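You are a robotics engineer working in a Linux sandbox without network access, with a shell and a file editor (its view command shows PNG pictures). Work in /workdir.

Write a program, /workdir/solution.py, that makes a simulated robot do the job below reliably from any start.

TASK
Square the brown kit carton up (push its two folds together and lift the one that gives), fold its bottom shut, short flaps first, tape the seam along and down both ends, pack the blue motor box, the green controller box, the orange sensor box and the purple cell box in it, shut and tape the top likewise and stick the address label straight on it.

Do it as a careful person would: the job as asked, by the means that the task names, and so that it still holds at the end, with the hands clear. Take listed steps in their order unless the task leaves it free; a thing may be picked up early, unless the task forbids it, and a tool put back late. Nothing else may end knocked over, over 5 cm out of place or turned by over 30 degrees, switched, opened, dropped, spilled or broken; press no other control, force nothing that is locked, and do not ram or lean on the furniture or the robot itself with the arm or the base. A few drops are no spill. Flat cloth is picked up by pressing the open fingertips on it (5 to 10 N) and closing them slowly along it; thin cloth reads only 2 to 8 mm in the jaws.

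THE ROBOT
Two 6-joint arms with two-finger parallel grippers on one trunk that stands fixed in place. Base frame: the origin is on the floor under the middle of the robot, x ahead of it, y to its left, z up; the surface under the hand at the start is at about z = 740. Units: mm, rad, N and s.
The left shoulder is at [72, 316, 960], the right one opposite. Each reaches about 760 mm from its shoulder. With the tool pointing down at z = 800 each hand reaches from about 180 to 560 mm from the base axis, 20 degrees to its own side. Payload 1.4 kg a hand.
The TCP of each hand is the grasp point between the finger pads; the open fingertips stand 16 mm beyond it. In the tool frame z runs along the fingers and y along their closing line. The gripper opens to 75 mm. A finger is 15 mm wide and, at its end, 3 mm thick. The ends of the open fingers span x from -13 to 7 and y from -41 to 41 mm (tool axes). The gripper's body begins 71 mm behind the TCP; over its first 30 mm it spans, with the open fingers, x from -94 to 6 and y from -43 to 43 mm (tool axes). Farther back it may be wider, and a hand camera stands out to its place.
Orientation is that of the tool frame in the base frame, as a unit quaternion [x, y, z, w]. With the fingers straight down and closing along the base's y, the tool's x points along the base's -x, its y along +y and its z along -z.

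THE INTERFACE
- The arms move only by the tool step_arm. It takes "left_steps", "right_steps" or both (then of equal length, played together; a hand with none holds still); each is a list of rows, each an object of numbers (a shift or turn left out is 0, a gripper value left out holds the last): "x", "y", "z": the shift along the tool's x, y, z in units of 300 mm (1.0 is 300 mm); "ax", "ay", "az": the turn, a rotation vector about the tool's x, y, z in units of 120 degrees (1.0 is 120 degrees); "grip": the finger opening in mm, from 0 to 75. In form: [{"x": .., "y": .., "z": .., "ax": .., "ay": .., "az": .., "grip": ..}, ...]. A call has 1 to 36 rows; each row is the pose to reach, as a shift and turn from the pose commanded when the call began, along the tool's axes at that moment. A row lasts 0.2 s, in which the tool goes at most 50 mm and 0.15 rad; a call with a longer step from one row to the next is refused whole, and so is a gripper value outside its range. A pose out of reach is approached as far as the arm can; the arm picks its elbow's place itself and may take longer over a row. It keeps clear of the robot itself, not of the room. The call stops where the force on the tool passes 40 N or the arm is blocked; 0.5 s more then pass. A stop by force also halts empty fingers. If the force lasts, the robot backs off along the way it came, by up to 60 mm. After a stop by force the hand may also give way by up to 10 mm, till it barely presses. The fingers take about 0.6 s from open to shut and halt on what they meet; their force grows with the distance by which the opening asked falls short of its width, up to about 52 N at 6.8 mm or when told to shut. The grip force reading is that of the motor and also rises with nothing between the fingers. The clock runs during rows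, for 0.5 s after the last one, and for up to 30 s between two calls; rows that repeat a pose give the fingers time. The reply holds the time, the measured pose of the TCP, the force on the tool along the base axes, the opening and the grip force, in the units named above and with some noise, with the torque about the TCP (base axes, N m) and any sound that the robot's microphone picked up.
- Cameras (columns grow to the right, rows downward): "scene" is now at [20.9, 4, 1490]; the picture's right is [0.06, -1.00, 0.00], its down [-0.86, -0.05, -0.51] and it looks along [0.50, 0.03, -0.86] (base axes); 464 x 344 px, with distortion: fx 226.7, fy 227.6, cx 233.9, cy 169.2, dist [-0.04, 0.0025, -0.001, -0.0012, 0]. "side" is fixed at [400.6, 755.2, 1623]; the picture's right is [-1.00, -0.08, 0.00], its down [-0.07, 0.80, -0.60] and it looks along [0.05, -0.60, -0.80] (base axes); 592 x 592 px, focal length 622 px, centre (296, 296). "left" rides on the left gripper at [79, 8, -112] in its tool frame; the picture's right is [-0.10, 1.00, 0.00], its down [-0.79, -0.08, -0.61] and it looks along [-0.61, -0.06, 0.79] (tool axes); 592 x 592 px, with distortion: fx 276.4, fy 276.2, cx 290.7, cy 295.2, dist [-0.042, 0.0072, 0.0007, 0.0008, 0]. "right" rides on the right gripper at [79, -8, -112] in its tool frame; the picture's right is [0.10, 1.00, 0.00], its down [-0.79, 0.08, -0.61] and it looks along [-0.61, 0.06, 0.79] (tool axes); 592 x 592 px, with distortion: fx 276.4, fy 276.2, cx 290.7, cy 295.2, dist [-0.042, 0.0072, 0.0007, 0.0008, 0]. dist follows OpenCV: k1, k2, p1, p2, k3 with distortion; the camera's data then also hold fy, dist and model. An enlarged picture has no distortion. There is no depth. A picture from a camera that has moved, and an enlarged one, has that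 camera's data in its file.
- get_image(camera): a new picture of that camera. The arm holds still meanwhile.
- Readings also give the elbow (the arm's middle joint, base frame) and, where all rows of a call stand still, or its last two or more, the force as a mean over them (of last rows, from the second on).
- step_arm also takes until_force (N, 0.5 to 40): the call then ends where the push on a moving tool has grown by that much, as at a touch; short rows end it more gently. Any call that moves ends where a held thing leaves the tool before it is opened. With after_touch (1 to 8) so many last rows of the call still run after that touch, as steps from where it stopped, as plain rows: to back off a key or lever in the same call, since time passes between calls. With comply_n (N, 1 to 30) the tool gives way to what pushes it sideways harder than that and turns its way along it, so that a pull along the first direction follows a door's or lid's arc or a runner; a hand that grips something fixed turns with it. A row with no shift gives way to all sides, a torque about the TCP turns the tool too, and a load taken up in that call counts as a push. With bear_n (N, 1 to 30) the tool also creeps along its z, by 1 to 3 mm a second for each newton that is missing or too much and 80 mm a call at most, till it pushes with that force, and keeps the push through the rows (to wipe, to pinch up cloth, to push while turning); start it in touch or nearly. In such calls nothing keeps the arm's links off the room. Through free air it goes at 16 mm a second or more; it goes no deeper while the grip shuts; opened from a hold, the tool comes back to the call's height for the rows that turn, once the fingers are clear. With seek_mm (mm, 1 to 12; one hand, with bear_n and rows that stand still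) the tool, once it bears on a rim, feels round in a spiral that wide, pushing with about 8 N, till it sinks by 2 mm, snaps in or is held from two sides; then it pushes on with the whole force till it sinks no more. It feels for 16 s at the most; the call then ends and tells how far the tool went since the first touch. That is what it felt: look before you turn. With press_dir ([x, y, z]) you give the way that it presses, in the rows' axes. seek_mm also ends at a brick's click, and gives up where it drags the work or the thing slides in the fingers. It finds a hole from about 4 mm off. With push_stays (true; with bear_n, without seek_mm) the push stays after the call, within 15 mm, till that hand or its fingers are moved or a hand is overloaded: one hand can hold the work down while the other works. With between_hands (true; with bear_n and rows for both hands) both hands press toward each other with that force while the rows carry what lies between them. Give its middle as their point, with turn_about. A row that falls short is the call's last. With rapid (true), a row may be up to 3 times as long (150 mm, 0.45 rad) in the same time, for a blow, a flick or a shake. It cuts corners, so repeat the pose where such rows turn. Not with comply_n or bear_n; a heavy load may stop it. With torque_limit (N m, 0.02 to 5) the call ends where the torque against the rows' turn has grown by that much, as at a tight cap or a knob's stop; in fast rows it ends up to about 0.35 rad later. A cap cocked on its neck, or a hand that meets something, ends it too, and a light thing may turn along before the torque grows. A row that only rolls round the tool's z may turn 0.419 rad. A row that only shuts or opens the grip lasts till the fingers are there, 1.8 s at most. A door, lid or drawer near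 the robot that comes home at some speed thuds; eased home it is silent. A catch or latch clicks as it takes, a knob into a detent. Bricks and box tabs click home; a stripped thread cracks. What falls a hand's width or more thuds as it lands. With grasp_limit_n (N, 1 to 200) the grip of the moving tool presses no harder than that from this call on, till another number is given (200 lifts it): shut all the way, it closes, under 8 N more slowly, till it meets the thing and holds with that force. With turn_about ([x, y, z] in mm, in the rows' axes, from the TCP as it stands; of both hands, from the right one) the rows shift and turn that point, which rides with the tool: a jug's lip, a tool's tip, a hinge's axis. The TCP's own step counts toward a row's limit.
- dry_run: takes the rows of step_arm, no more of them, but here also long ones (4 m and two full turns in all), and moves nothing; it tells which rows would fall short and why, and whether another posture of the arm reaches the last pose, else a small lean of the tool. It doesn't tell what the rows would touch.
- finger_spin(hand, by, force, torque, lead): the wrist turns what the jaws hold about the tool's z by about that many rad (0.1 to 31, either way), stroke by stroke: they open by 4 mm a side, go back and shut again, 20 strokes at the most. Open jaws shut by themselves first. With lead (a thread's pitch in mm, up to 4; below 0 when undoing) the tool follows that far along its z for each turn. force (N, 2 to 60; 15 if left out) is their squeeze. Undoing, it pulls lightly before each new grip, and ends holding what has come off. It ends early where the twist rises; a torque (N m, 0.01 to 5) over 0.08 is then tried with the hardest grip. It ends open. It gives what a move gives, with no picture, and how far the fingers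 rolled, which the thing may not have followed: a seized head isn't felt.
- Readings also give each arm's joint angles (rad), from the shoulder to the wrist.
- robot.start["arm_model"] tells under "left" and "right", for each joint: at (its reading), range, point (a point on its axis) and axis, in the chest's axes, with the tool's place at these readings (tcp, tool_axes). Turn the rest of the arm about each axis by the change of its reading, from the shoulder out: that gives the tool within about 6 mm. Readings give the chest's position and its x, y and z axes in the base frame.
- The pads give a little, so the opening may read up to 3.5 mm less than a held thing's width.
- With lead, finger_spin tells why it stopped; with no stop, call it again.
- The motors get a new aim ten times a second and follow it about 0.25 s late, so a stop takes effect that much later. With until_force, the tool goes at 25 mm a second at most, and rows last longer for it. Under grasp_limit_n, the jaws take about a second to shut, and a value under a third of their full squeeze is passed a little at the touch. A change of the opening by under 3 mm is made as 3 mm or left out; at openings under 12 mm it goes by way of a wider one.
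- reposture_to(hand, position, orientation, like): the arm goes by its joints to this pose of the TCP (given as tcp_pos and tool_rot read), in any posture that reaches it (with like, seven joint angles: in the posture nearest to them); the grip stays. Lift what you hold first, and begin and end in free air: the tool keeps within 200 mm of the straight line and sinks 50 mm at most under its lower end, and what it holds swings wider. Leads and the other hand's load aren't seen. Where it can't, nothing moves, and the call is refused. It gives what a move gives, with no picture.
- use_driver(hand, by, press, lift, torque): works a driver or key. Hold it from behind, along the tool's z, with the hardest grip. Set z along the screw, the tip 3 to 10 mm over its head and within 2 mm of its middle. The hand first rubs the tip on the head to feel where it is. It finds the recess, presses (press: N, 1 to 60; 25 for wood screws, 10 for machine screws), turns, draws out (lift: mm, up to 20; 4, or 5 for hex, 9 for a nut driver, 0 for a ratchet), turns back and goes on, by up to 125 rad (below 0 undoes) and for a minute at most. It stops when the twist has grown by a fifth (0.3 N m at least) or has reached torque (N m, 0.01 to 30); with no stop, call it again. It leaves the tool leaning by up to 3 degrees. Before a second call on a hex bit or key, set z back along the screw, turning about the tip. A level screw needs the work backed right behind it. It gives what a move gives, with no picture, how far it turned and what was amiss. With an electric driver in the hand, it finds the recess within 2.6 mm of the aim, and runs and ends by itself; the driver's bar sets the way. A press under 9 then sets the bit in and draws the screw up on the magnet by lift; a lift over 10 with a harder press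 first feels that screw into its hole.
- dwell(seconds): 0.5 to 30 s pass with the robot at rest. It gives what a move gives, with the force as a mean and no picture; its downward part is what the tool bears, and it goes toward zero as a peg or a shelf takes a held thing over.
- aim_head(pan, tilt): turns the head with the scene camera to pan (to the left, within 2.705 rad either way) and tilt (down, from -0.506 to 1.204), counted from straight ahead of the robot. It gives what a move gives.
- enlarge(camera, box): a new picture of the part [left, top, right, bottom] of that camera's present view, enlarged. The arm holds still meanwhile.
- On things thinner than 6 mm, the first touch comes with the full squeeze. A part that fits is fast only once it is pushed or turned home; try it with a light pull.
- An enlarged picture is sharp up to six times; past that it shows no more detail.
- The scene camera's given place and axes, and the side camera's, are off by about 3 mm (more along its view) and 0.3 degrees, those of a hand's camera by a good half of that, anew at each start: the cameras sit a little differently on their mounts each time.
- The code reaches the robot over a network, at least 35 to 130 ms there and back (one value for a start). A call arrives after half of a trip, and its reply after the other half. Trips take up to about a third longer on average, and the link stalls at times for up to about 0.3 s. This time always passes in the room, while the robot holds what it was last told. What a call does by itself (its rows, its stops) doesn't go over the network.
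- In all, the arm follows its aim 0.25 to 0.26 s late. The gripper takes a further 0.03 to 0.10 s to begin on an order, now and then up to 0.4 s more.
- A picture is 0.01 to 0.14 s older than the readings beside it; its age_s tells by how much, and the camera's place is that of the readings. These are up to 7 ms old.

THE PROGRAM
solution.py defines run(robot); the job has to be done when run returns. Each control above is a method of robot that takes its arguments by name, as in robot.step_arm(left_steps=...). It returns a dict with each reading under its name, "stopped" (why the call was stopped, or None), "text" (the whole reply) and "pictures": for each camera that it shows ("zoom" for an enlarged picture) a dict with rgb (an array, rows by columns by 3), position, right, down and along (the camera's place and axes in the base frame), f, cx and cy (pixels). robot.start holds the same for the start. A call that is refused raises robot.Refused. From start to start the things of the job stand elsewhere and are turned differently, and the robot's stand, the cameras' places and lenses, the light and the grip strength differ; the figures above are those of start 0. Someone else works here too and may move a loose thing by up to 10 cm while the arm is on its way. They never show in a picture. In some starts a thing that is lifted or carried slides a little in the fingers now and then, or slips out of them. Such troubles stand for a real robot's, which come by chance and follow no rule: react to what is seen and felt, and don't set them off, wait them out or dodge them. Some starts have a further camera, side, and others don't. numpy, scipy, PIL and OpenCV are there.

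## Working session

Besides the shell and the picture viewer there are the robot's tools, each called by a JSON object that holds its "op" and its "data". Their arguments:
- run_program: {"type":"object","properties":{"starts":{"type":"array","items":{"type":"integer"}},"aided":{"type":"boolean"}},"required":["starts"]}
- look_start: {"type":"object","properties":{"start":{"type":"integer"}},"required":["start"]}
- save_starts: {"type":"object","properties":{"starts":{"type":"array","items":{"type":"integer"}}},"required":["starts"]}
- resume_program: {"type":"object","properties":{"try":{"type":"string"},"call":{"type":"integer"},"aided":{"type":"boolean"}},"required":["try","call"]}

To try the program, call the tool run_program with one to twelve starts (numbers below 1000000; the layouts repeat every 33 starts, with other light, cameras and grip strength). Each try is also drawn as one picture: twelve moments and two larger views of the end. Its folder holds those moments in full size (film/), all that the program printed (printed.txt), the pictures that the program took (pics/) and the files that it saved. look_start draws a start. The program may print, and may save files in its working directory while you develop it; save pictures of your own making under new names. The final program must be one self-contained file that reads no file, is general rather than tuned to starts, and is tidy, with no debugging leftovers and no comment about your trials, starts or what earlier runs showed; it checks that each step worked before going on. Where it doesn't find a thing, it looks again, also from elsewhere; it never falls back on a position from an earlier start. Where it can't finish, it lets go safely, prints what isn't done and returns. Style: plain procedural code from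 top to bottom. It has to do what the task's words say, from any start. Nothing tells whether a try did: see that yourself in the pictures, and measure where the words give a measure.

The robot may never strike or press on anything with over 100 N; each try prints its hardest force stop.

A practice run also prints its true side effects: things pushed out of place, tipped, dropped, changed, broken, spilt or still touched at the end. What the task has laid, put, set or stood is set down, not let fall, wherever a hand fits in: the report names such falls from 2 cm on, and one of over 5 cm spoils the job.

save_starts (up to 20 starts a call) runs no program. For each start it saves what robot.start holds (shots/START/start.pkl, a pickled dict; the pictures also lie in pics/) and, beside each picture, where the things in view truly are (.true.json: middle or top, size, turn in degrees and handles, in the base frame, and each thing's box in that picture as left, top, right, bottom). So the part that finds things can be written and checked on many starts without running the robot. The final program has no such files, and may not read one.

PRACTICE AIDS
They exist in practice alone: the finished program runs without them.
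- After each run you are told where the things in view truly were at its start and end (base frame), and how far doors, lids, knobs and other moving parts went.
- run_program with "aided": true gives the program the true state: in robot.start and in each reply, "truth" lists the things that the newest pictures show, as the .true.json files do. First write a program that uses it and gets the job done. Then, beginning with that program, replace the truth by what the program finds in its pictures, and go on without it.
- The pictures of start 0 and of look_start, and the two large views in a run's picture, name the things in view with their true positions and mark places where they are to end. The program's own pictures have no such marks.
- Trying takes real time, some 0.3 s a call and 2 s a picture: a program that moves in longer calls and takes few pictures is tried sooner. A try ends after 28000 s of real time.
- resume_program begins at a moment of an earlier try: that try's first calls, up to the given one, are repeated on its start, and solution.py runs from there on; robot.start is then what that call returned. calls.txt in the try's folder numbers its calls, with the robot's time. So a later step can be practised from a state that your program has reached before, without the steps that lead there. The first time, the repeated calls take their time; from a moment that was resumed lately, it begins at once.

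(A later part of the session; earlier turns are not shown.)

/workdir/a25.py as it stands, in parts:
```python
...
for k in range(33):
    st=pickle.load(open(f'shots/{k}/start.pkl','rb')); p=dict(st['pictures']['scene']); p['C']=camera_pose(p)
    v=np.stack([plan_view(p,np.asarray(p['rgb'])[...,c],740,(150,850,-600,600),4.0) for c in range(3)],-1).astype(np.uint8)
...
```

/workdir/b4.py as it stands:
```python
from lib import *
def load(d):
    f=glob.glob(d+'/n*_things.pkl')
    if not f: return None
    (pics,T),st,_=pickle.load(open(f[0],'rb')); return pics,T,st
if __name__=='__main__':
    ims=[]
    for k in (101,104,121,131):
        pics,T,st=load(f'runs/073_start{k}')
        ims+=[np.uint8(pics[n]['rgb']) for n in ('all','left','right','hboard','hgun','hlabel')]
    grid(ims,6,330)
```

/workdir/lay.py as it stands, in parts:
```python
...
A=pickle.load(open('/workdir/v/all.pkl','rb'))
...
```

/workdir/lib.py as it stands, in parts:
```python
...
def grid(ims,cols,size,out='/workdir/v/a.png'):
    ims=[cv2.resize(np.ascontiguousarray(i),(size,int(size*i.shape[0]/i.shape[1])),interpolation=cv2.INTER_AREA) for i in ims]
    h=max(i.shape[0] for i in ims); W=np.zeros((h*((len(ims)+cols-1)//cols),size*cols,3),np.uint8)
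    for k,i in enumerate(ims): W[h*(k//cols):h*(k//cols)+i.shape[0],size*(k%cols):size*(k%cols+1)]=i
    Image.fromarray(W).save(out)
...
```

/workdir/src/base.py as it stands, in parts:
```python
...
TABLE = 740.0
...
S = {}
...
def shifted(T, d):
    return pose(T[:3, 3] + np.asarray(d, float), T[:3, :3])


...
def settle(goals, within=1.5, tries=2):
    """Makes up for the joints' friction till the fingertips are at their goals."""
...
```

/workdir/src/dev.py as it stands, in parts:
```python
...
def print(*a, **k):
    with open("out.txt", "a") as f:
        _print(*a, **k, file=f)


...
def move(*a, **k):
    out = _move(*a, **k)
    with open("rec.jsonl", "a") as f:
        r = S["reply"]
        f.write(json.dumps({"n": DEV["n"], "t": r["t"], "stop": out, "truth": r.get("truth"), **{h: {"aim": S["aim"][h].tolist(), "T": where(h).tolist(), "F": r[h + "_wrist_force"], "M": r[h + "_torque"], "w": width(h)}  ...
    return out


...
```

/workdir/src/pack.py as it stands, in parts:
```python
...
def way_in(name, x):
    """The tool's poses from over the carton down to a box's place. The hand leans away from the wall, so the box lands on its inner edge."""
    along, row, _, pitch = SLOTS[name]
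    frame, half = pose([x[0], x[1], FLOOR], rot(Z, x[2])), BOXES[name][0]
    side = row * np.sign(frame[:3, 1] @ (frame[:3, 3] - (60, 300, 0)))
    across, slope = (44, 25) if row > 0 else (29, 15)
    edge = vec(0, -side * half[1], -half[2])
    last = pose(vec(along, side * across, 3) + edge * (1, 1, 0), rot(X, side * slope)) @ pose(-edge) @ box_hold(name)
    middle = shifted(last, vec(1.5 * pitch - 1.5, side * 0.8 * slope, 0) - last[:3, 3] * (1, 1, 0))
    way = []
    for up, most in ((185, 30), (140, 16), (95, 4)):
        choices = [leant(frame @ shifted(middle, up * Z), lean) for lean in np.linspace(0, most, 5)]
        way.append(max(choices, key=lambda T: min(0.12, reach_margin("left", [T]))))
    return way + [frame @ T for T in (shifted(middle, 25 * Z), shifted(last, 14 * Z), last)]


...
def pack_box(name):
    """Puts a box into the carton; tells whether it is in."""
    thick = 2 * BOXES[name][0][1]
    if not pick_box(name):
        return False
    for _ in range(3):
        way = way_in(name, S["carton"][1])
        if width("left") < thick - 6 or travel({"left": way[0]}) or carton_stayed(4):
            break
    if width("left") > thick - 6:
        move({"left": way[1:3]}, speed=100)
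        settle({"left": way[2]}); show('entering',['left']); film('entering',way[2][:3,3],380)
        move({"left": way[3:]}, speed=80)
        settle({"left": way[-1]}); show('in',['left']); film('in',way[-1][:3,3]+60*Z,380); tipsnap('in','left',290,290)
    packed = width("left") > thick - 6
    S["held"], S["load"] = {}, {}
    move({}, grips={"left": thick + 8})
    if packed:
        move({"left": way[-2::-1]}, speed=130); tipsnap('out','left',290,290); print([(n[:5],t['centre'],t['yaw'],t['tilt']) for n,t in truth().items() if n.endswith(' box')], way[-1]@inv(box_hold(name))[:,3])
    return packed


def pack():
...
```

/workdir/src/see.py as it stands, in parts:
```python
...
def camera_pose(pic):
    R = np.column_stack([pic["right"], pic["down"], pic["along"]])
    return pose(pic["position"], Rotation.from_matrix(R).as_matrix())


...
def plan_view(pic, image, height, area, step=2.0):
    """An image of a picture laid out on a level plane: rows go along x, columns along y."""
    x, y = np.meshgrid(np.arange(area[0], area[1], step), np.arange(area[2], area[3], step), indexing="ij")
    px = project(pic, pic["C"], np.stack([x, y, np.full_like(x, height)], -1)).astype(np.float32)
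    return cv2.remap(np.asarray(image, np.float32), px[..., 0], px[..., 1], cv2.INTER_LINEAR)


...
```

```bash
cd /workdir && python3 - <<'E'
import re
s=open('src/pack.py').read()
s=s.replace("return way + [frame @ T for T in (shifted(middle, 25 * Z), shifted(last, 14 * Z), last)]","return way + [frame @ T for T in (shifted(middle, 62 * Z), shifted(last, 42 * Z), last)]")
s=s.replace("""        move({"left": way[3:]}, speed=80)
        settle({"left": way[-1]});""","""        move({"left": way[3:5]}, speed=80)
        settle({"left": way[4]}, 2.5, 1)
        move({"left": shifted(way[5], S["aim"]["left"][:3, 3] - way[4][:3, 3])}, speed=80)
        settle({"left": way[5]}, 2.5, 1);""")
open('src/pack.py','w').write(s)
E
cat src/dev.py exp/common.py exp/g2.py exp/u3.py exp/w1.py; cat a24.py; cat lay.py; cat dry.py
```

```text
# ---------------------------------------------------------------- development only
import pickle, os, json, copy, time
np.set_printoptions(precision=1, suppress=True, linewidth=170)
_call = call
_print = print


def print(*a, **k):
    with open("out.txt", "a") as f:
        _print(*a, **k, file=f)


DEV = {"n": 0, "t0": time.time()}


def call(name, **args):
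    r = _call(name, **args)
    DEV["n"] += 1
    DEV["truth"] = r.get("truth", DEV.get("truth"))
    with open("log.txt", "a") as f:
        a = {k: (len(v) if k.endswith("steps") else v) for k, v in args.items()}
        keep = [l for l in r["text"].split("\n") if not l.startswith(("chest", "head", "left_elbow", "right_elbow"))]
        f.write(f"#{DEV['n']} {name} {a} real {time.time()-DEV['t0']:.1f} stopped={r.get('stopped')} | " + " | ".join(keep) + "\n")
    return r


_move = move


def move(*a, **k):
    out = _move(*a, **k)
    with open("rec.jsonl", "a") as f:
        r = S["reply"]
        f.write(json.dumps({"n": DEV["n"], "t": r["t"], "stop": out, "truth": r.get("truth"), **{h: {"aim": S["aim"][h].tolist(), "T": where(h).tolist(), "F": r[h + "_wrist_force"], "M": r[h + "_torque"], "w": width(h)} for h in HANDS}}) + "\n")
    return out


def mark(name):
    """Saves the program's state so that a try can be resumed here."""
    print(f"== mark {name} call {DEV['n']} t {S['reply']['t']}")
    st = {k: v for k, v in S.items() if k not in ("robot", "reply")}
    st["lens"] = {c: dict({k: v for k, v in p.items() if k not in ("brown", "light")}, rgb=np.zeros(p["rgb"].shape, np.uint8)) for c, p in st.get("lens", {}).items()}
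    pickle.dump((DEV["n"], st), open(f"mark_{name}.pkl", "wb"))


def restore(robot, blob):
    import base64, zlib
    n, st = pickle.loads(zlib.decompress(base64.b64decode(blob)))
    S.update(st)
    S.setdefault("places", {}); S.setdefault("load", {}); S.setdefault("held", {}); S.setdefault("things", {"table": [(pose([600, 0, TABLE - 50]), vec(450, 900, 50))]})
    S["robot"] = robot
    S["reply"] = robot.start
    DEV["n"] = n


def show(tag="", hands=HANDS):
    for h in hands:
        T, A = where(h), S["aim"][h]
        print(f"[{DEV['n']}] {tag} {h[0]} tip {at(T,TIP)} off {at(T,TIP)-at(A,TIP)} roff {np.degrees(rotvec(T[:3,:3]@A[:3,:3].T))} F {force(h)} w {width(h)} m {motor_joints(h,A)[1]:.2f}", (S["reply"]["stopped"] or "")[:70])


def snap(name, camera="side", centre=None, span=None):
    """Debug picture: the whole view, or an enlargement round a point (span in mm)."""
    from PIL import Image
    if centre is None:
        r = call("get_image", camera=camera)
        p = r["pictures"][camera]
    else:
        c = S.setdefault("devcams", {}).get(camera)
        if c is None or camera in HANDS:
            c = call("get_image", camera=camera)["pictures"][camera]
            c = S["devcams"][camera] = dict({k: v for k, v in c.items() if k != "rgb"}, shape=c["rgb"].shape)
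        d = np.asarray(centre, float) - c["position"]
        z = d @ c["along"]
        u, v, half = c["cx"] + c["f"] * (d @ c["right"]) / z, c["cy"] + c["f"] * (d @ c["down"]) / z, c["f"] * span / z / 2
        H, W = c["shape"][:2]
        hv = half * H / W
        r = call("enlarge", camera=camera, box=[int(max(0, u - half)), int(max(0, v - hv)), int(min(W, u + half)), int(min(H, v + hv))])
        p = r["pictures"]["zoom"]
    Image.fromarray(np.asarray(p["rgb"], np.uint8)).save(f"s{DEV['n']:04d}_{name}.png")
    return p


def truth(name=None):
    T = {t["name"].replace("brown kit ", ""): t for t in DEV.get("truth") or []}
    return T if name is None else T.get(name)


def tell(tag=""):
    T = truth()
    out = []
    for n, t in T.items():
        if "now" in t:
            if abs(t["now"]) > 0.95: out.append(f"{''.join(w[0] for w in n.split()[1:])}={t['now']:.1f}")
    c = T.get("carton")
    print(f"[{DEV['n']}] {tag} carton", c and (c["centre"], c["yaw"], c["tilt"]), " ".join(sorted(out)))


def note(name, thing):
    pickle.dump((thing, {k: v for k, v in S.items() if k != "robot"}, DEV.get("truth")), open(f"n{DEV['n']:04d}_{name}.pkl", "wb"))


def start_no():
    return int(os.getcwd().split("start")[-1].split("_")[0])


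def true_carton():
    """(stance, numbers, flaps) from the truth of the panels in view."""
    from scipy.optimize import least_squares
    T = truth(); obs = {}; flaps = dict(S.get("flaps", {})); ang = None
    for n, t in T.items():
        w = n.split()
        if n == "carton": obs["front"] = t["centre"]
        elif w[0] == "carton" and w[-1] == "wall": obs[w[1]] = t["centre"]; ang = t["now"] if w[1] != "back" else 180 - t["now"]
        elif w[0] == "carton" and w[-1] == "flap":
            k = (w[1], -1 if w[2] == "bottom" else 1); obs[k] = t["centre"]; flaps[k] = t["now"]
    if len(obs) < 3: return None
    c = np.mean(list(obs.values()), 0); best = None
    for st in STANCES:
        for yaw in (-90, 90):
            def f(x):
                B = tube(st, x, flaps)
                return np.concatenate([B[k][0][:3, 3] - v for k, v in obs.items()] + [[0 if ang is None else 3 * (x[3] - ang)]])
            r = least_squares(f, [c[0], c[1], yaw, ang or 90], max_nfev=12)
            if best is None or r.cost < best[0]: best = (r.cost, st, r.x, yaw)
    return best[1], best[2], flaps, math.sqrt(2 * best[0] / len(obs))


def report(stance, x, share):
    t = true_carton() if DEV.get("truth") else None
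    print(f"[{DEV['n']}] SEEN {stance} {x} share {share:.2f}", f"TRUE {t[0]} {t[1]} rms {t[3]:.1f} err {x - t[1]}" if t else "")


def report_thing(name, T):
    t = next((t for n, t in truth().items() if n.startswith({"gun": "red tape", "label": "address"}.get(name, name))), None)
    x = table_numbers(T @ pose([-141.5, 50.5, 0]) if name == "gun" else T)
    print(f"[{DEV['n']}] SEEN {name} {x}", t and (t["centre"], t["yaw"], t["tilt"]))


def film(name, centre=(430, 0, 860), span=560):
    if DEV.get("film"):
        snap(name, "side" if "side" in DEV.setdefault("cams", list(S["robot"].start["pictures"]) + ["side"] * (start_no() == 45)) else "scene", vec(*centre), span); tell(name)
def tipsnap(name,h,half=50,cy=262):
    from PIL import Image
    r=call('enlarge',camera=h,box=[290-half,cy-half,290+half,cy+half])
    Image.fromarray(np.asarray(r['pictures']['zoom']['rgb'],np.uint8)).save(f"s{DEV['n']:04d}_{name}{h[0]}.png")
def look_from(hand,eye,target,tiltdeg=25):
    best=None
    for roll in range(0,360,10):
        R=tool_axes(target-eye,rot(Z,roll)@X+0.3*Z*math.sin(math.radians(roll)))@rot(Y,tiltdeg); T=pose(eye-R@vec(79,0,-112),R)
        m=min(motor_joints(hand,T)[1],0.4); low=at(T,[[0,41,16],[0,-41,16],[-94,0,-90]])[:,2].min()
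        sc=m+min(low-830,0)*0.01
        if best is None or sc>best[0]: best=(sc,T)
    return best
def savepic(name,p):
    from PIL import Image
    Image.fromarray(np.asarray(p['rgb'],np.uint8)).save(f"s{DEV['n']:04d}_{name}.png"); pickle.dump(p,open(f"p{DEV['n']:04d}_{name}.pkl",'wb'))
OFF=vec(4.5,4.5,0)
def gun_truth():
    g=truth('red tape gun'); return pose(vec(*g['centre'])+OFF,rot(Z,g['yaw']))@pose([141.5,-50.5,0])
def grasp(b,x=-200,flip=False):
    b=math.radians(b); return pose([x,33.5,-4],tool_axes(vec(math.sin(b),0,-math.cos(b)),X if flip else -X))
def gun_at(p,s,psi):
    a=math.radians(psi); x=-(math.cos(a)*Z+math.sin(a)*s); z=np.cross(Z,s); return pose(p,np.column_stack([x,np.cross(z,x),z]))
def gunlines():
    def box(c,h):
        pts=CORNERS*h+c; return [pts[[i,j]] for i in range(8) for j in range(i) if np.abs(CORNERS[i]-CORNERS[j]).sum()==2]
    def cyl(c,r,h):
        a=np.linspace(0,2*np.pi,40); return [np.column_stack([c[0]+r*np.cos(a),c[1]+r*np.sin(a),np.full(40,z)]) for z in (-h,h)]
    return box(vec(-234.5,33.5,0),vec(64.5,10,16.5))+cyl((0,0),12,25)+cyl((-107,58.5),54.5,25)+[np.array([[-12,26,-25],[-12,26,25.]])]
def overlay(name,p,lines):
    im=cv2.resize(np.ascontiguousarray(p['rgb'],np.uint8),None,fx=1.5,fy=1.5,interpolation=cv2.INTER_CUBIC)
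    for l in lines: cv2.polylines(im,[np.int32((project(p,p['C'],l)*1.5+0.25)*8)],False,(0,255,0),1,cv2.LINE_AA,3)
    cv2.imwrite(f"s{DEV['n']:04d}_{name}.png",im[...,::-1]); pickle.dump(p,open(f"p{DEV['n']:04d}_{name}.pkl",'wb'))
def gunpic(name,G,cam='scene',pts=None):
    p=picture(cam,at(G,CORNERS*(175,85,30)+(-143,50,0)) if pts is None else pts); overlay(name,p,[at(G,l) for l in gunlines()]); return p
def grip(h,g,hold=0,**o): return move({},grips={h:g},hold=hold,**o)
def gun_now(): return where('right')@inv(S['g2'])
def gun_aim(G,F=0*Z): return pressing('right',G@S['g2'],F,inv(S['g2'])[:3,3])
def gshow(tag,o,s):
    G=gun_now(); A=S['aim']['right']@inv(S['g2']); B=np.column_stack([s,np.cross(Z,s),Z])
    psi=lambda G: math.degrees(math.atan2(-G[:3,0]@s,-G[2,0]))
    t=truth('red tape gun')
    print(f"[{DEV['n']}] {tag} roller {(G[:3,3]-o)@B} psi {psi(G):.1f} roll {math.degrees(math.asin(G[2,2])):.1f} aim-at {(A[:3,3]-G[:3,3])@B} F {force('right')@B} w {width('right')}",S['reply']['stopped'] or '',[l for l in S['reply']['text'].split('\n') if 'sound' in l or 'hear' in l])
def views(name,c,span=260,cams=('side','scene')):
    for cam in cams: snap(name+cam[:2],cam,c,span)
def run(robot):
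    restore(robot,BLOB)
    travel(PARK,grips={'right':50})
    G=pose([622,-341.5,769]); gunpic('home',G)
    g1=grasp(0,-190); T=G@g1
    travel({'right':shifted(T,60*Z)}); move({'right':T},speed=100); settle({'right':T}); show('at',['right'])
    grip('right',0); show('shut',['right'])
    g1=inv(G)@where('right')
    centre=at(G,[-141.5,50.5,0])
    G2=pose(centre+vec(-40,60,0),rot(Z,62))@pose([107,-58.5,0])
    move({'right':shifted(G@g1,35*Z)},speed=100); show('lifted',['right']); gunpic('lifted',where('right')@inv(g1)); print(truth('red tape gun'))
    move({'right':[shifted(G2@g1,35*Z)]},speed=150); show('turned',['right'])
    move({'right':[shifted(G2@g1,2*Z)]},speed=60); show('down',['right'])
    G2=on_table(table_numbers(where('right')@inv(g1)))@pose([0,0,29])
    grip('right',50); move({'right':shifted(S['aim']['right'],60*Z)})
    g2=grasp(15,-200,True); T=G2@g2
    print(np.degrees(motor_joints('right',T)[0]))
    travel({'right':shifted(T,60*Z)}); gunpic('rest',G2); print(truth('red tape gun'))
    gunpic('resth',G2,'right')
    mark('rest')
    move({'right':T},speed=100); settle({'right':T}); show('at',['right'])
    grip('right',0); show('shut',['right'])
    g2=inv(G2)@where('right'); S['g2']=g2; S['G2']=G2
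    move({'right':shifted(T,100*Z)},speed=100); show('lifted',['right'])
    s=rot(Z,110)@X
    travel({'right':gun_at(vec(450,-80,940),s,10)@g2},hold=3); show('up',['right'])
    gunpic('up',where('right')@inv(g2)); print(truth('red tape gun')); snap('side')
    mark('held')
def run(robot):
    restore(robot,BLOB); st,x='bottom up',S['x']; S['flaps']={(w,-1):90 for w in WALLS}; carton_is(st,x)
    DEV['film']=True
    G2=pose(vec(423,-271,769)+OFF,rot(Z,60))@pose([141.5,-50.5,0]); S['things']['gun']=gun_blocks(G2)
    T=G2@GUN_HOLD
    travel({'right':shifted(T,70*Z)},grips={'right':50})
    move({'right':T},speed=100); settle({'right':T}); show('at',['right'])
    grip('right',0,grasp_limit_n=200); show('shut',['right'])
    hold=inv(G2)@where('right'); S['hold']=hold; del S['things']['gun']
    holding('right',inv(hold),GUN_BALLS,4.4,(-112,42,-3))
    move({'right':shifted(T,90*Z)},speed=100); show('lifted',['right'])
    mark('gun')
    tape_seam(*mouth(st,x),hold)
    mark('taped')
def run(robot):
    restore(robot,BLOB); st,x='bottom up',S['x']; hold=S['hold']; DEV['film']=True
    tipsnap('held','right',290,290)
    L=where('left'); move({'left':[L,shifted(L,50*Z+40*Y)]}); 
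    G2=pose(vec(423,-271,769)+OFF,rot(Z,60))@pose([141.5,-50.5,0])
    travel({'left':PARK['left'],'right':shifted(G2@hold,70*Z)})
    move({'right':shifted(G2@hold,1*Z)},speed=80); show('down',['right'])
    S['load'],S['held']={},{}
    grip('right',50); move({'right':shifted(G2@hold,70*Z)}); it_is('gun',G2)
    S['flaps']={(w,-1):90 for w in WALLS}
    st,x=find_carton(st,x,rigid=True)
    if S['reply']['text']:
        keep=S['things']['carton']; survey(pose([0,0,0])); S['things']['carton']=keep; print(S['things']['easel'][0][0][:3,3])
        e=S['things']['easel'][0][0]; snap('sheet','scene',at(e,[0,0,-50]),560)
    S['x']=x; mark('rest')
    quarter_turn(st,x,0,-90,(30,33),vec(430,60))
    st,x=find_carton('on end',vec(430,60,0,90),rigid=True); S['x']=x; mark('onend')
    quarter_turn(st,x,0,-90,(28,28),vec(450,70))
    st,x=find_carton('upright',vec(450,70,0,90),rigid=True); S['x']=x; mark('upright'); film('end')
from lib import *
S['error']={h:np.zeros(12) for h in HANDS}; S['load']={}; S['held']={}
np.set_printoptions(precision=2)
MAST=[(pose([-30,0,1100]),vec(32,32,400),32),(pose([0,0,870]),vec(150,420,20))]
end=HALF[0]+12
def study(cx,cy,yaw,top,b,gx=-196):
    u,w=heading(yaw); o=vec(cx,cy,top); frame=pose(o + 2 * Z, np.column_stack([-u, -w, Z])); b=math.radians(b)
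    H=pose([gx,33.5,-4],tool_axes(vec(math.sin(b),0,-math.cos(b)),X)); P=inv(H)[:3,3]; out=[]; c=1000
    for along,up,lean,fa,fz in ((-end-30,-45,4,0,0),(-end,-60,4,6,0),(-end,20,6,0,0),(-100,12,10,1,-8),(90,12,30,1,-8),(end+14,14,50,0,0),(end,-22,50,-6,0),(end,-60,50,-6,-1),(end+35,-55,30,0,0)):
        x = -(rot(w, -lean) @ Z); T=pose(at(frame, [along, 0, up]), np.column_stack([x, np.cross(-w, x), -w])) @ H
        q,m=motor_joints('right',T)
        if m>0:
            q2=q+give('right',q,frame[:3,:3]@(fa,0,fz),P)+give('right',q,4.4*Z,at(inv(H),[-112,42,0])); m=min(m,motor_joints('right',true_pose('right',q2))[1])
            c=min(c,distance(arm_balls('right',T,22),MAST))
        out.append(m)
    return min(out[:4]),min(out[4:]),c
for cx in (400,420):
  for yaw in (-20,-27,-35):
    for b in (5,12,20):
        r=np.array([study(cx,cy,yaw,top,b) for top in (918,843) for cy in (-30,50)])
        print(cx,yaw,b,r.min(0))
from lib import *
A=pickle.load(open('/workdir/v/all.pkl','rb'))
def blank():
    S['error']={h:np.zeros(12) for h in HANDS}; S['load'],S['held'],S['places'],S['flaps']={},{},{},{}
    S['things']={"table": [(pose([600, 0, TABLE - 50]), vec(450, 900, 50))]}
    S['reply']={h+'_width':40 for h in HANDS}; S['aim']=dict(PARK)
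def layout(k):
    blank(); L=A[k]; r=np.random.default_rng(k)
    f=L['address label']; it_is('label',pose(f['centre'],rot(Z,f['yaw']+90)))
    g=L.get('red tape gun') or {'centre':[f['centre'][0]-55+r.uniform(-25,25),f['centre'][1]+160+r.uniform(-10,25),769],'yaw':r.uniform(-7,8)}
    it_is('gun',pose(g['centre'],rot(Z,g['yaw']))@pose([141.5,-50.5,0]))
    for n in L:
        if n.endswith(' box') and 'goal' not in n: it_is(n.split()[0],pose(L[n]['centre'],rot(Z,L[n]['yaw']+90)))
    c=L.get('brown kit carton') or {'centre':[450,60,742],'yaw':-90}
    return on_table([*c['centre'][:2],c['yaw']])
#!/usr/bin/env python3
"""dry.py: runs solution.py (with a BLOB) on an ideal robot; prints the least reach margin of each call."""
import runpy, numpy as np, os, sys, pickle, zlib, base64, math
from scipy.spatial.transform import Rotation
os.makedirs('/tmp/dry',exist_ok=True); os.chdir('/tmp/dry')
for f in os.listdir('.'): os.remove(f)
g={'__name__':'sol'}; exec(compile(open('/workdir/solution.py').read(),'solution.py','exec'),g)
n,st=pickle.loads(zlib.decompress(base64.b64decode(g['BLOB'])))
class R:
    class Refused(Exception): pass
    def __init__(s): s.T={h:st['sent'][h].copy() for h in g['HANDS']}; s.w={h:75. for h in s.T}; s.t=0; s.start=s.reply(); s.n=0
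    def reply(s):
        r={'t':s.t,'stopped':None,'text':'','pictures':{}}
        for h,T in s.T.items(): r.update({h+'_tcp_pos':T[:3,3].tolist(),h+'_tool_rot':Rotation.from_matrix(T[:3,:3]).as_quat().tolist(),h+'_wrist_force':[0,0,0],h+'_torque':[0,0,0],h+'_width':s.w[h],h+'_finger_force':0})
        return r
    def held(s,h):
        p=s.T[h][:3,3]; P=g['S']['places']
        for n,(half,*_) in g['BOXES'].items():
            if n in g['S']['things'] and np.linalg.norm(P[n][:3,3]-p)<45: return 2*half[1]-1
        return 22 if p[2]<790 else 3
    def step_arm(s,**k):
        out=[]
        for h in s.T:
            rows=k.get(h+'_steps')
            if not rows: continue
            P=[s.T[h]@g['pose'](np.array([r['x'],r['y'],r['z']])*300,g['spin'](np.array([r['ax'],r['ay'],r['az']])*math.radians(120))) for r in rows]
            gaps=[g['gap'](a,b) for a,b in zip([s.T[h]]+P,P)]; f=3 if k.get('rapid') else 1
            assert max(d for d,a in gaps)<=50*f and max(a for d,a in gaps)<=0.15*f,('too long',h,max(d for d,a in gaps),max(a for d,a in gaps))
            q,m=min((g['joints_for'](h,T) for T in P),key=lambda c:c[1]); s.T[h]=P[-1]; s.w[h]=rows[-1].get('grip',s.w[h]); nr=len(rows)
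            if s.w[h]==0 and 'grasp_limit_n' in k: s.w[h]=s.held(h)
            if m<0.06 or '-v' in sys.argv: out.append(f"{h[0]} m {m:.2f} q {np.degrees(q).round()}")
        s.t+=0.2*nr+0.5
        if out: print(g['DEV']['n']+1,*out)
        return s.reply()
    def __getattr__(s,name): return lambda **k: s.reply()
for name in ('film','survey','find_easel','snap','tipsnap','views','tell','show','gshow','gunpic','mark','note','settle'): g[name]=lambda *a,**k: None
g['find_carton']=lambda *a,**k:g['travel'](g['PARK']); g['carton_stayed']=lambda *a:True; g['look_closely']=lambda *a:0; g['find']=lambda n,a:g['it_is'](n,g['S']['places'][n])
g['print']=print; g['picture']=lambda *a,**k: None; g['gun_truth']=lambda: g['pose']([428,-266,769],g['rot']([0,0,1],60))@g['pose']([141.5,-50.5,0]); g['truth']=lambda *a: {}
r=R()
try: g['run'](r); print('dry ok, t %.0f'%r.t)
except g['Trouble'] as e:
    import traceback; print('TROUBLE',e,[ (f.name,f.line[:70]) for f in traceback.extract_tb(e.__traceback__)[1:3]])
```

```bash
cd /workdir && cat runs/072*/out.txt | cut -c1-250; cat runs/070*/out.txt | cut -c1-250; ls exp | tr '\n' ' '
```

```text
[182] [-139.5  -62.     3.     0.     0. ] at [-138.6    1.3  -62.6] lean 2 roll 0 trim [0. 0. 0.] F [-5.7 -1.6 -3.7] L [62.7 26.  -0.1] [-3.3  0.  23.4] apart 173 []
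[183] [-125.5  -62.     3.     6.     0. ] at [-120.5    0.1  -61.7] lean 2 roll -0 trim [ 0.  -0.2 -0. ] F [-10.6  -1.4  -2.3] L [63.2 24.5 -1.4] [-0.1 -0.8 22.8] apart 158 []
[184] [-125.5  -18.     3.     6.     0.8] at [-119.6    2.   -24.8] lean 1 roll 1 trim [ 0.  -0.2 -0. ] F [-4.   1.5 -6.2] L [63.2 24.5 -1.4] [ 1.2  0.5 23.9] apart 162 ['heard: rip']
[185] [-99.5  20.   10.    0.8   0. ] at [-85.3  -1.4  19.7] lean 8 roll -0 trim [0.  0.  0.7] F [-1.   0.3 -4.3] L [63.6 26.3 -0.4] [-2.5  1.2 23.3] apart 114 ['heard: rip']
[186] [-99.5  20.   10.    0.8   0. ] at [-94.7   0.2  18.8] lean 9 roll -0 trim [-0.6  0.2  0.5] F [ 0.7  0.8 -4.7] L [63.6 26.3 -0.4] [-2.2  0.5 23.4] apart 121 []
[187] [-99.5  12.   10.    0.8  -8. ] at [-91.1   3.6  11.1] lean 8 roll 0 trim [-0.8  0.3  0. ] F [4.  2.  0.4] L [63.7 26.2 -0.5] [-2.4  0.9 23.6] apart 119 ['heard: rip']
[188] [-30.   12.   10.    0.8  -8. ] at [-41.3   0.2  10.9] lean 11 roll -0 trim [-1.1 -0.   0. ] F [0.4 1.1 1.6] L [63.8 26.2 -0.5] [-2.6  0.1 24.6] apart 64 ['heard: rip']
[189] [-30.   12.   10.    0.8  -8. ] at [-40.4   0.9  10.8] lean 11 roll 0 trim [-0.6 -0.2  0. ] F [-1.5 -0.4  3.5] L [63.8 26.1 -0.6] [-3.3  0.3 23.4] apart 64 []
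[190] [-30.   12.   10.    0.8  -8. ] at [-28.9  -2.   11.1] lean 10 roll -0 trim [-0.1 -0.5  0. ] F [-2.2  0.1  4.1] L [63.8 26.1 -0.6] [-3.1  0.3 24.1] apart 55 []
[191]  carton ([394.0, -60.0, 866.0], -19.0, 90) bbf=90.5 bw=92.5 fbf=90.8 lbf=106.8 ltf=1.2 lw=87.5 rbf=99.2 rw=87.5
== mark mid call 191 t 251.6
[193] [-30.   12.   10.    0.8  -8. ] at [-27.7  -1.4  11.1] lean 9 roll -0 trim [-0.2 -0.3  0. ] F [-1.3 -1.   4.2] L [  5.9 -39.7  -2.9] [ 0.2  0.2 25.6] apart 21 []
[194]  carton ([394.0, -60.0, 866.0], -19.0, 90) bbf=90.5 btf=1.7 bw=92.5 fbf=90.8 lbf=106.8 lw=87.5 rbf=99.2 rw=87.5
[195] [93.5 12.  30.   0.8 -7. ] at [96.6 -3.9 11.2] lean 29 roll -1 trim [-0.2 -0.3  0. ] F [-1.3 -1.5  4.5] L [  5.9 -40.1  -2.9] [-0.6  0.5 24.5] apart 34 ['heard: rip, rip, rip']
[196]  carton ([394.0, -60.0, 866.0], -19.0, 90) bbf=90.6 btf=1.7 bw=92.5 fbf=90.8 lbf=106.7 ltf=1.2 lw=87.5 rbf=99.2 rw=87.5
== mark end call 196 t 262.6
[197] [139.5 -22.   47.    0.   -0.5] at [137.3   1.8 -21.5] lean 47 roll 0 trim [-0.4 -0.   0. ] F [-0.7 -0.9 -2. ] L [  6.1 -39.5  -2.4] [-1.6  0.1 23.6] apart 89 []
[198]  carton ([394.0, -60.0, 866.0], -19.0, 90) bbf=90.6 btf=1.7 bw=92.5 fbf=90.7 lbf=106.0 ltf=1.2 lw=87.5 rbf=99.2 rw=87.5
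[199] [125.5 -22.   47.   -6.    0. ] at [128.5  -4.5 -17.5] lean 47 roll -1 trim [ 0.  -0.3 -0.2] F [ 5.9  0.2 -5.1] L [  7.5 -38.   -1.9] [-3.9  0.2 24.8] apart 78 ['heard: rip']
[200]  carton ([394.0, -60.0, 866.0], -19.0, 90) bbf=90.6 btf=1.5 bw=92.5 fbf=90.7 lbf=105.7 ltf=1.2 lw=87.5 rbf=99.2 rw=87.5
[201] [125.5 -60.   47.   -6.   -0.8] at [128.8  -5.2 -55.8] lean 47 roll -1 trim [ 0.  -0.3 -0.2] F [ 5.2 -1.8 -5. ] L [  7.5 -38.1  -2. ] [-2.5  0.2 23.5] apart 79 ['heard: rip']
[202]  carton ([394.0, -60.0, 866.0], -19.0, 90) bbf=90.6 btf=1.5 bw=92.5 fbf=90.7 lbf=105.3 ltf=1.2 lw=87.5 rbf=99.2 rw=87.5
== mark down call 202 t 270.6
[203] [133.5 -60.   25.   -4.   -0.8] at [136.9 -11.3 -51.6] lean 25 roll -2 trim [ 0.   0.  -0.3] F [ 6.7  2.1 -4.4] L [  7.8 -38.2  -2.3] [-1.8  0.4 22.9] apart 54 ['heard: snap']
[204]  carton ([394.0, -60.0, 866.0], -19.0, 90) bbf=90.6 btf=1.5 bw=92.5 fbf=90.7 lbf=105.0 ltf=1.2 lw=87.5 rbf=99.2 rw=87.5
[205] [170.5  40.   20.    0.    0. ] at [169.9  -2.5  40.7] lean 20 roll -1 trim [0. 0. 0.] F [ 0.9  4.5 -8.6] L [  8.2 -38.6  -2.7] [ 0.3 -0.8 23.5] apart 75 []
[206]  carton ([394.0, -60.0, 866.0], -19.0, 90) bbf=90.6 btf=1.5 bw=92.5 fbf=90.7 lbf=104.6 ltf=1.2 lw=87.5 rbf=99.2 rw=87.5
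== mark taped call 206 t 275.4
[211]  carton ([394.0, -60.0, 866.0], -19.0, 90) bbf=90.6 bw=92.5 fbf=90.7 lbf=104.3 lw=87.5 rbf=99.2 rw=87.5
[159] 6 7.8 {'l': ([-3.0, -1.0], 0.5, [5.0, 3.0, 1.0]), 'r': ([-1.0, -5.0], 0.5, [-4.0, -5.0, 0.0])} carton ([394.0, -60.0, 866.0], -19.0, 90) bbf=6.1 bw=92.6 fbf=6.7 ftf=1.2 lbf=99.4 lw=87.4 rbf=99.2 rw=87.4
[160] 18 7.8 {'l': ([-7.0, -2.0], 0.5, [-0.0, 4.0, -0.0]), 'r': ([-5.0, -12.0], 0.5, [-5.0, -7.0, 1.0])} carton ([394.0, -60.0, 866.0], -18.0, 90) bbf=20.8 bw=92.6 fbf=20.9 ftf=1.2 lbf=99.4 lw=87.4 rbf=99.2 rw=87.4
[161] 30 6.7 {'l': ([-4.0, -1.0], 0.4, [-1.0, 7.0, 2.0]), 'r': ([-1.0, -9.0], -0.2, [-1.0, -5.0, 2.0])} carton ([393.0, -61.0, 866.0], -19.0, 90) bbf=28.7 bw=92.5 fbf=29.6 ftf=1.5 lbf=99.4 lw=87.5 rbf=99.2 rw=87.5
[162] 43 6.3 {'l': ([1.0, -4.0], 0.3, [6.0, 4.0, 5.0]), 'r': ([4.0, -7.0], -0.9, [-2.0, -4.0, 5.0])} carton ([392.0, -63.0, 866.0], -19.0, 90) bbf=36.7 btf=-1.5 bw=92.5 fbf=40.8 ftf=3.5 lbf=99.4 lw=87.5 rbf=99.2 rw=87.5
[163] 58 7.2 {'l': ([1.0, -6.0], -0.0, [-3.0, 3.0, 5.0]), 'r': ([2.0, -7.0], -1.3, [0.0, -2.0, 7.0])} carton ([392.0, -63.0, 866.0], -19.0, 90) bbf=55.6 btf=-1.6 bw=92.5 fbf=59.9 ftf=3.6 lbf=99.4 lw=87.5 rbf=99.2 rw=87.5
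[164] 74 7.1 {'l': ([2.0, -7.0], -0.6, [3.0, -1.0, 8.0]), 'r': ([3.0, -6.0], -1.8, [2.0, 3.0, 6.0])} carton ([392.0, -63.0, 866.0], -19.0, 90) bbf=75.8 btf=-1.6 bw=92.5 fbf=78.0 ftf=3.6 lbf=99.4 lw=87.5 rbf=99.2 rw=87.5
[165] 90 7.1 {'l': ([6.0, 0.0], -1.3, [1.0, -0.0, 9.0]), 'r': ([8.0, -3.0], -2.0, [-1.0, 0.0, 9.0])} carton ([393.0, -62.0, 866.0], -19.0, 90) bbf=90.5 bw=92.5 fbf=90.5 ftf=2.2 lbf=99.5 lw=87.5 rbf=99.2 rw=87.5
[166] aside l tip [382.7  50.3 929.9] off [ 25.9 -26.4  66.3] roff [-10.3 -12.5  -5.5] F [ 3.2 -0.8 12.8] w 0.0 m 0.59 
[166] aside r tip [462.7 -23.  931.4] off [54.5 44.2 89.2] roff [ 12.9 -16.3   1.9] F [-2.3  0.8 13.9] w 70.2 m 0.97 
[167] both l tip [360.7   7.8 926.6] off [ 46.  -46.3  97.2] roff [-16.  -17.5  -6. ] F [-1.3  0.9 20. ] w 0.0 m 0.64 
[167] both r tip [462.6 -22.9 931.1] off [54.4 44.3 88.9] roff [ 12.8 -16.2   2. ] F [-0.8  0.8 14.8] w 70.2 m 0.97 
[172]  carton ([393.0, -62.0, 866.0], -19.0, 90) bbf=85.5 bw=92.5 fbf=90.7 ftf=2.3 lbf=106.1 ltf=1.2 lw=87.5 rbf=99.2 rw=87.5
[172] held l tip [360.4   7.4 927.1] off [ 45.7 -46.8  97.6] roff [-16.3 -17.6  -6.3] F [-0.6  1.1 20.9] w 0.0 m 0.64 
[172] held r tip [ 427.2 -125.5  995.8] off [ 0.   1.6 -5.3] roff [-0.3  0.3 -0.4] F [-2.9  0.1 -2.9] w 70.2 m 0.78 
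== mark held call 172 t 218.2
c1.py c2.py common.py common_old.py e1.py e2.py e2b.py e3.py e4.py e5.py e6.py e7.py e8.py e9.py f1.py fl1.py fl2.py g1.py g2.py g3.py g4.py h1.py p1.py q1.py q2.py q3.py q4.py r1.py r2.py r3.py r4.py r5.py r6.py t1.py t2.py t3.py t4.py t5.py t6.py turn_dbg.py u1.py u2.py u3.py u4.py v1.py w1.py w2.py w3.py w4.py w5.py 
```

```bash
cd /workdir && ls shots | tr '\n' ' '; ls shots/$(ls shots | head -1) shots/$(ls shots | head -1)/pics; cat b6.py | head -40; python3 -c "
from lay import *
print(sorted(A.keys()))"; cat lib.py
```

```text
0 1 10 11 12 13 14 15 16 17 18 19 2 20 21 22 23 24 25 26 27 28 29 3 30 31 32 4 5 6 7 8 9 shots/0:
pics
start.pkl

shots/0/pics:
000_left.json
000_left.png
000_left.true.json
000_right.json
000_right.png
000_right.true.json
000_scene.json
000_scene.png
000_scene.true.json
000_side.json
000_side.png
000_side.true.json
from b4 import *
import time
ims=[]
def ov(p,sets):
    im=np.ascontiguousarray(np.uint8(p['rgb']))
    for pts in sets: cv2.polylines(im,[cv2.convexHull(np.int32(project(p,p['C'],pts)*8))],True,(0,255,0),1,cv2.LINE_AA,3)
    return im
for d in sorted(glob.glob('runs/073*')):
    r=load(d)
    if not r: continue
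    pics,T,st=r; S.update(st); tc=T['brown kit carton']; W=st['T']@inv(pose(vec(*tc['centre'][:2],740),rot(Z,table_numbers(st['T'])[2])))
    P=lambda n,a=0: W@pose(vec(*T[n]['centre']),rot(Z,T[n]['yaw']+a))
    def err(A,B,m=360):
        if A is None: return '    None    '
        e=table_numbers(A)-table_numbers(B); e[2]=(e[2]+m/2)%m-m/2; return '%3.0f %3.0f %4.1f'%tuple(e)
    t=time.time(); out=[]
    for pn in ('left','board','hboard'):
        F={n:see_box(pics[pn],(180,700,80,640) if pn!='hboard' else round_about(P(next(k for k in T if k.startswith(n))),130),n) for n in BOXES}
        out.append(' |'.join(err(F[n],P(next(k for k in T if k.startswith(n)),90),180) for n in BOXES))
    G=P('red tape gun')@pose([141.5,-50.5,0]); L=P('address label',90)
    g=[see_gun(pics[pn],(250,750,-620,-80)) for pn in ('right','gun','hgun')]; l=[see_label(pics[pn],(300,720,-660,-280) if pn=='right' else round_about(L,120)) for pn in ('right','label','hlabel')]
    print(d[-3:],out[0],' G',' |'.join(err(x if x is None else x@pose(ROLL),G@pose(ROLL)) for x in g)); print('   ',out[1]); print('   ',out[2],' L',' |'.join(err(x,L) for x in l),'%.1f'%(time.time()-t))
    if d[-3:] in sys.argv:
        ims+=[ov(pics['hboard'],[at(F[n],CORNERS*BOXES[n][0]) for n in F if F[n] is not None])]
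        for x,pn in zip(g[1:],('gun','hgun')): ims.append(ov(pics[pn],[] if x is None else [at(x,disc(ROLL,37.5,[26])),at(x,CORNERS*(64.5,11,16.5)+(-234.5,33.5,0))]))
        for x,pn in zip(l[1:],('label','hlabel')): ims.append(ov(pics[pn],[] if x is None else [at(x,CORNERS*LABEL),at(x@FEEDER[0],CORNERS*FEEDER[1])]))
if ims: grid(ims,5,380)
[0, 1, 2, 3, 4, 5, 6, 7, 8, 9, 10, 11, 12, 13, 14, 15, 16, 17, 18, 19, 20, 21, 22, 23, 24, 25, 26, 27, 28, 29, 30, 31, 32]
import glob,pickle,os,sys,json
from PIL import Image
for p in open('/workdir/src/ORDER').read().split(): exec(compile(open('/workdir/src/'+p).read(),p,'exec'))
np.set_printoptions(precision=1, suppress=True, linewidth=170)
def grid(ims,cols,size,out='/workdir/v/a.png'):
    ims=[cv2.resize(np.ascontiguousarray(i),(size,int(size*i.shape[0]/i.shape[1])),interpolation=cv2.INTER_AREA) for i in ims]
    h=max(i.shape[0] for i in ims); W=np.zeros((h*((len(ims)+cols-1)//cols),size*cols,3),np.uint8)
    for k,i in enumerate(ims): W[h*(k//cols):h*(k//cols)+i.shape[0],size*(k%cols):size*(k%cols+1)]=i
    Image.fromarray(W).save(out)
def tr(start,name):
    for t in start['truth']:
        if t['name'].replace('brown kit ','')==name: return t
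DEV={}
for _n in ('note','report','report_thing','show','snap','tell','film','mark'): globals()[_n]=lambda *a,**k: None
```

```bash
cd /workdir && cat > c1.py <<'E'
from lay import *
ims=[]
for k in range(33):
    st=pickle.load(open(f'shots/{k}/start.pkl','rb')); p=dict(st['pictures']['scene']); p['C']=camera_pose(p)
    v=np.uint8(np.clip(plan_view(p,p['rgb'],TABLE,(100,860,-800,800),3.0),0,255))[::-1,::-1]
    v=np.ascontiguousarray(v); cv2.putText(v,str(k),(4,22),0,0.8,(255,255,0),2); ims.append(v)
grid(ims,4,480)
E
python3 c1.py
```

```text
(no output)
```

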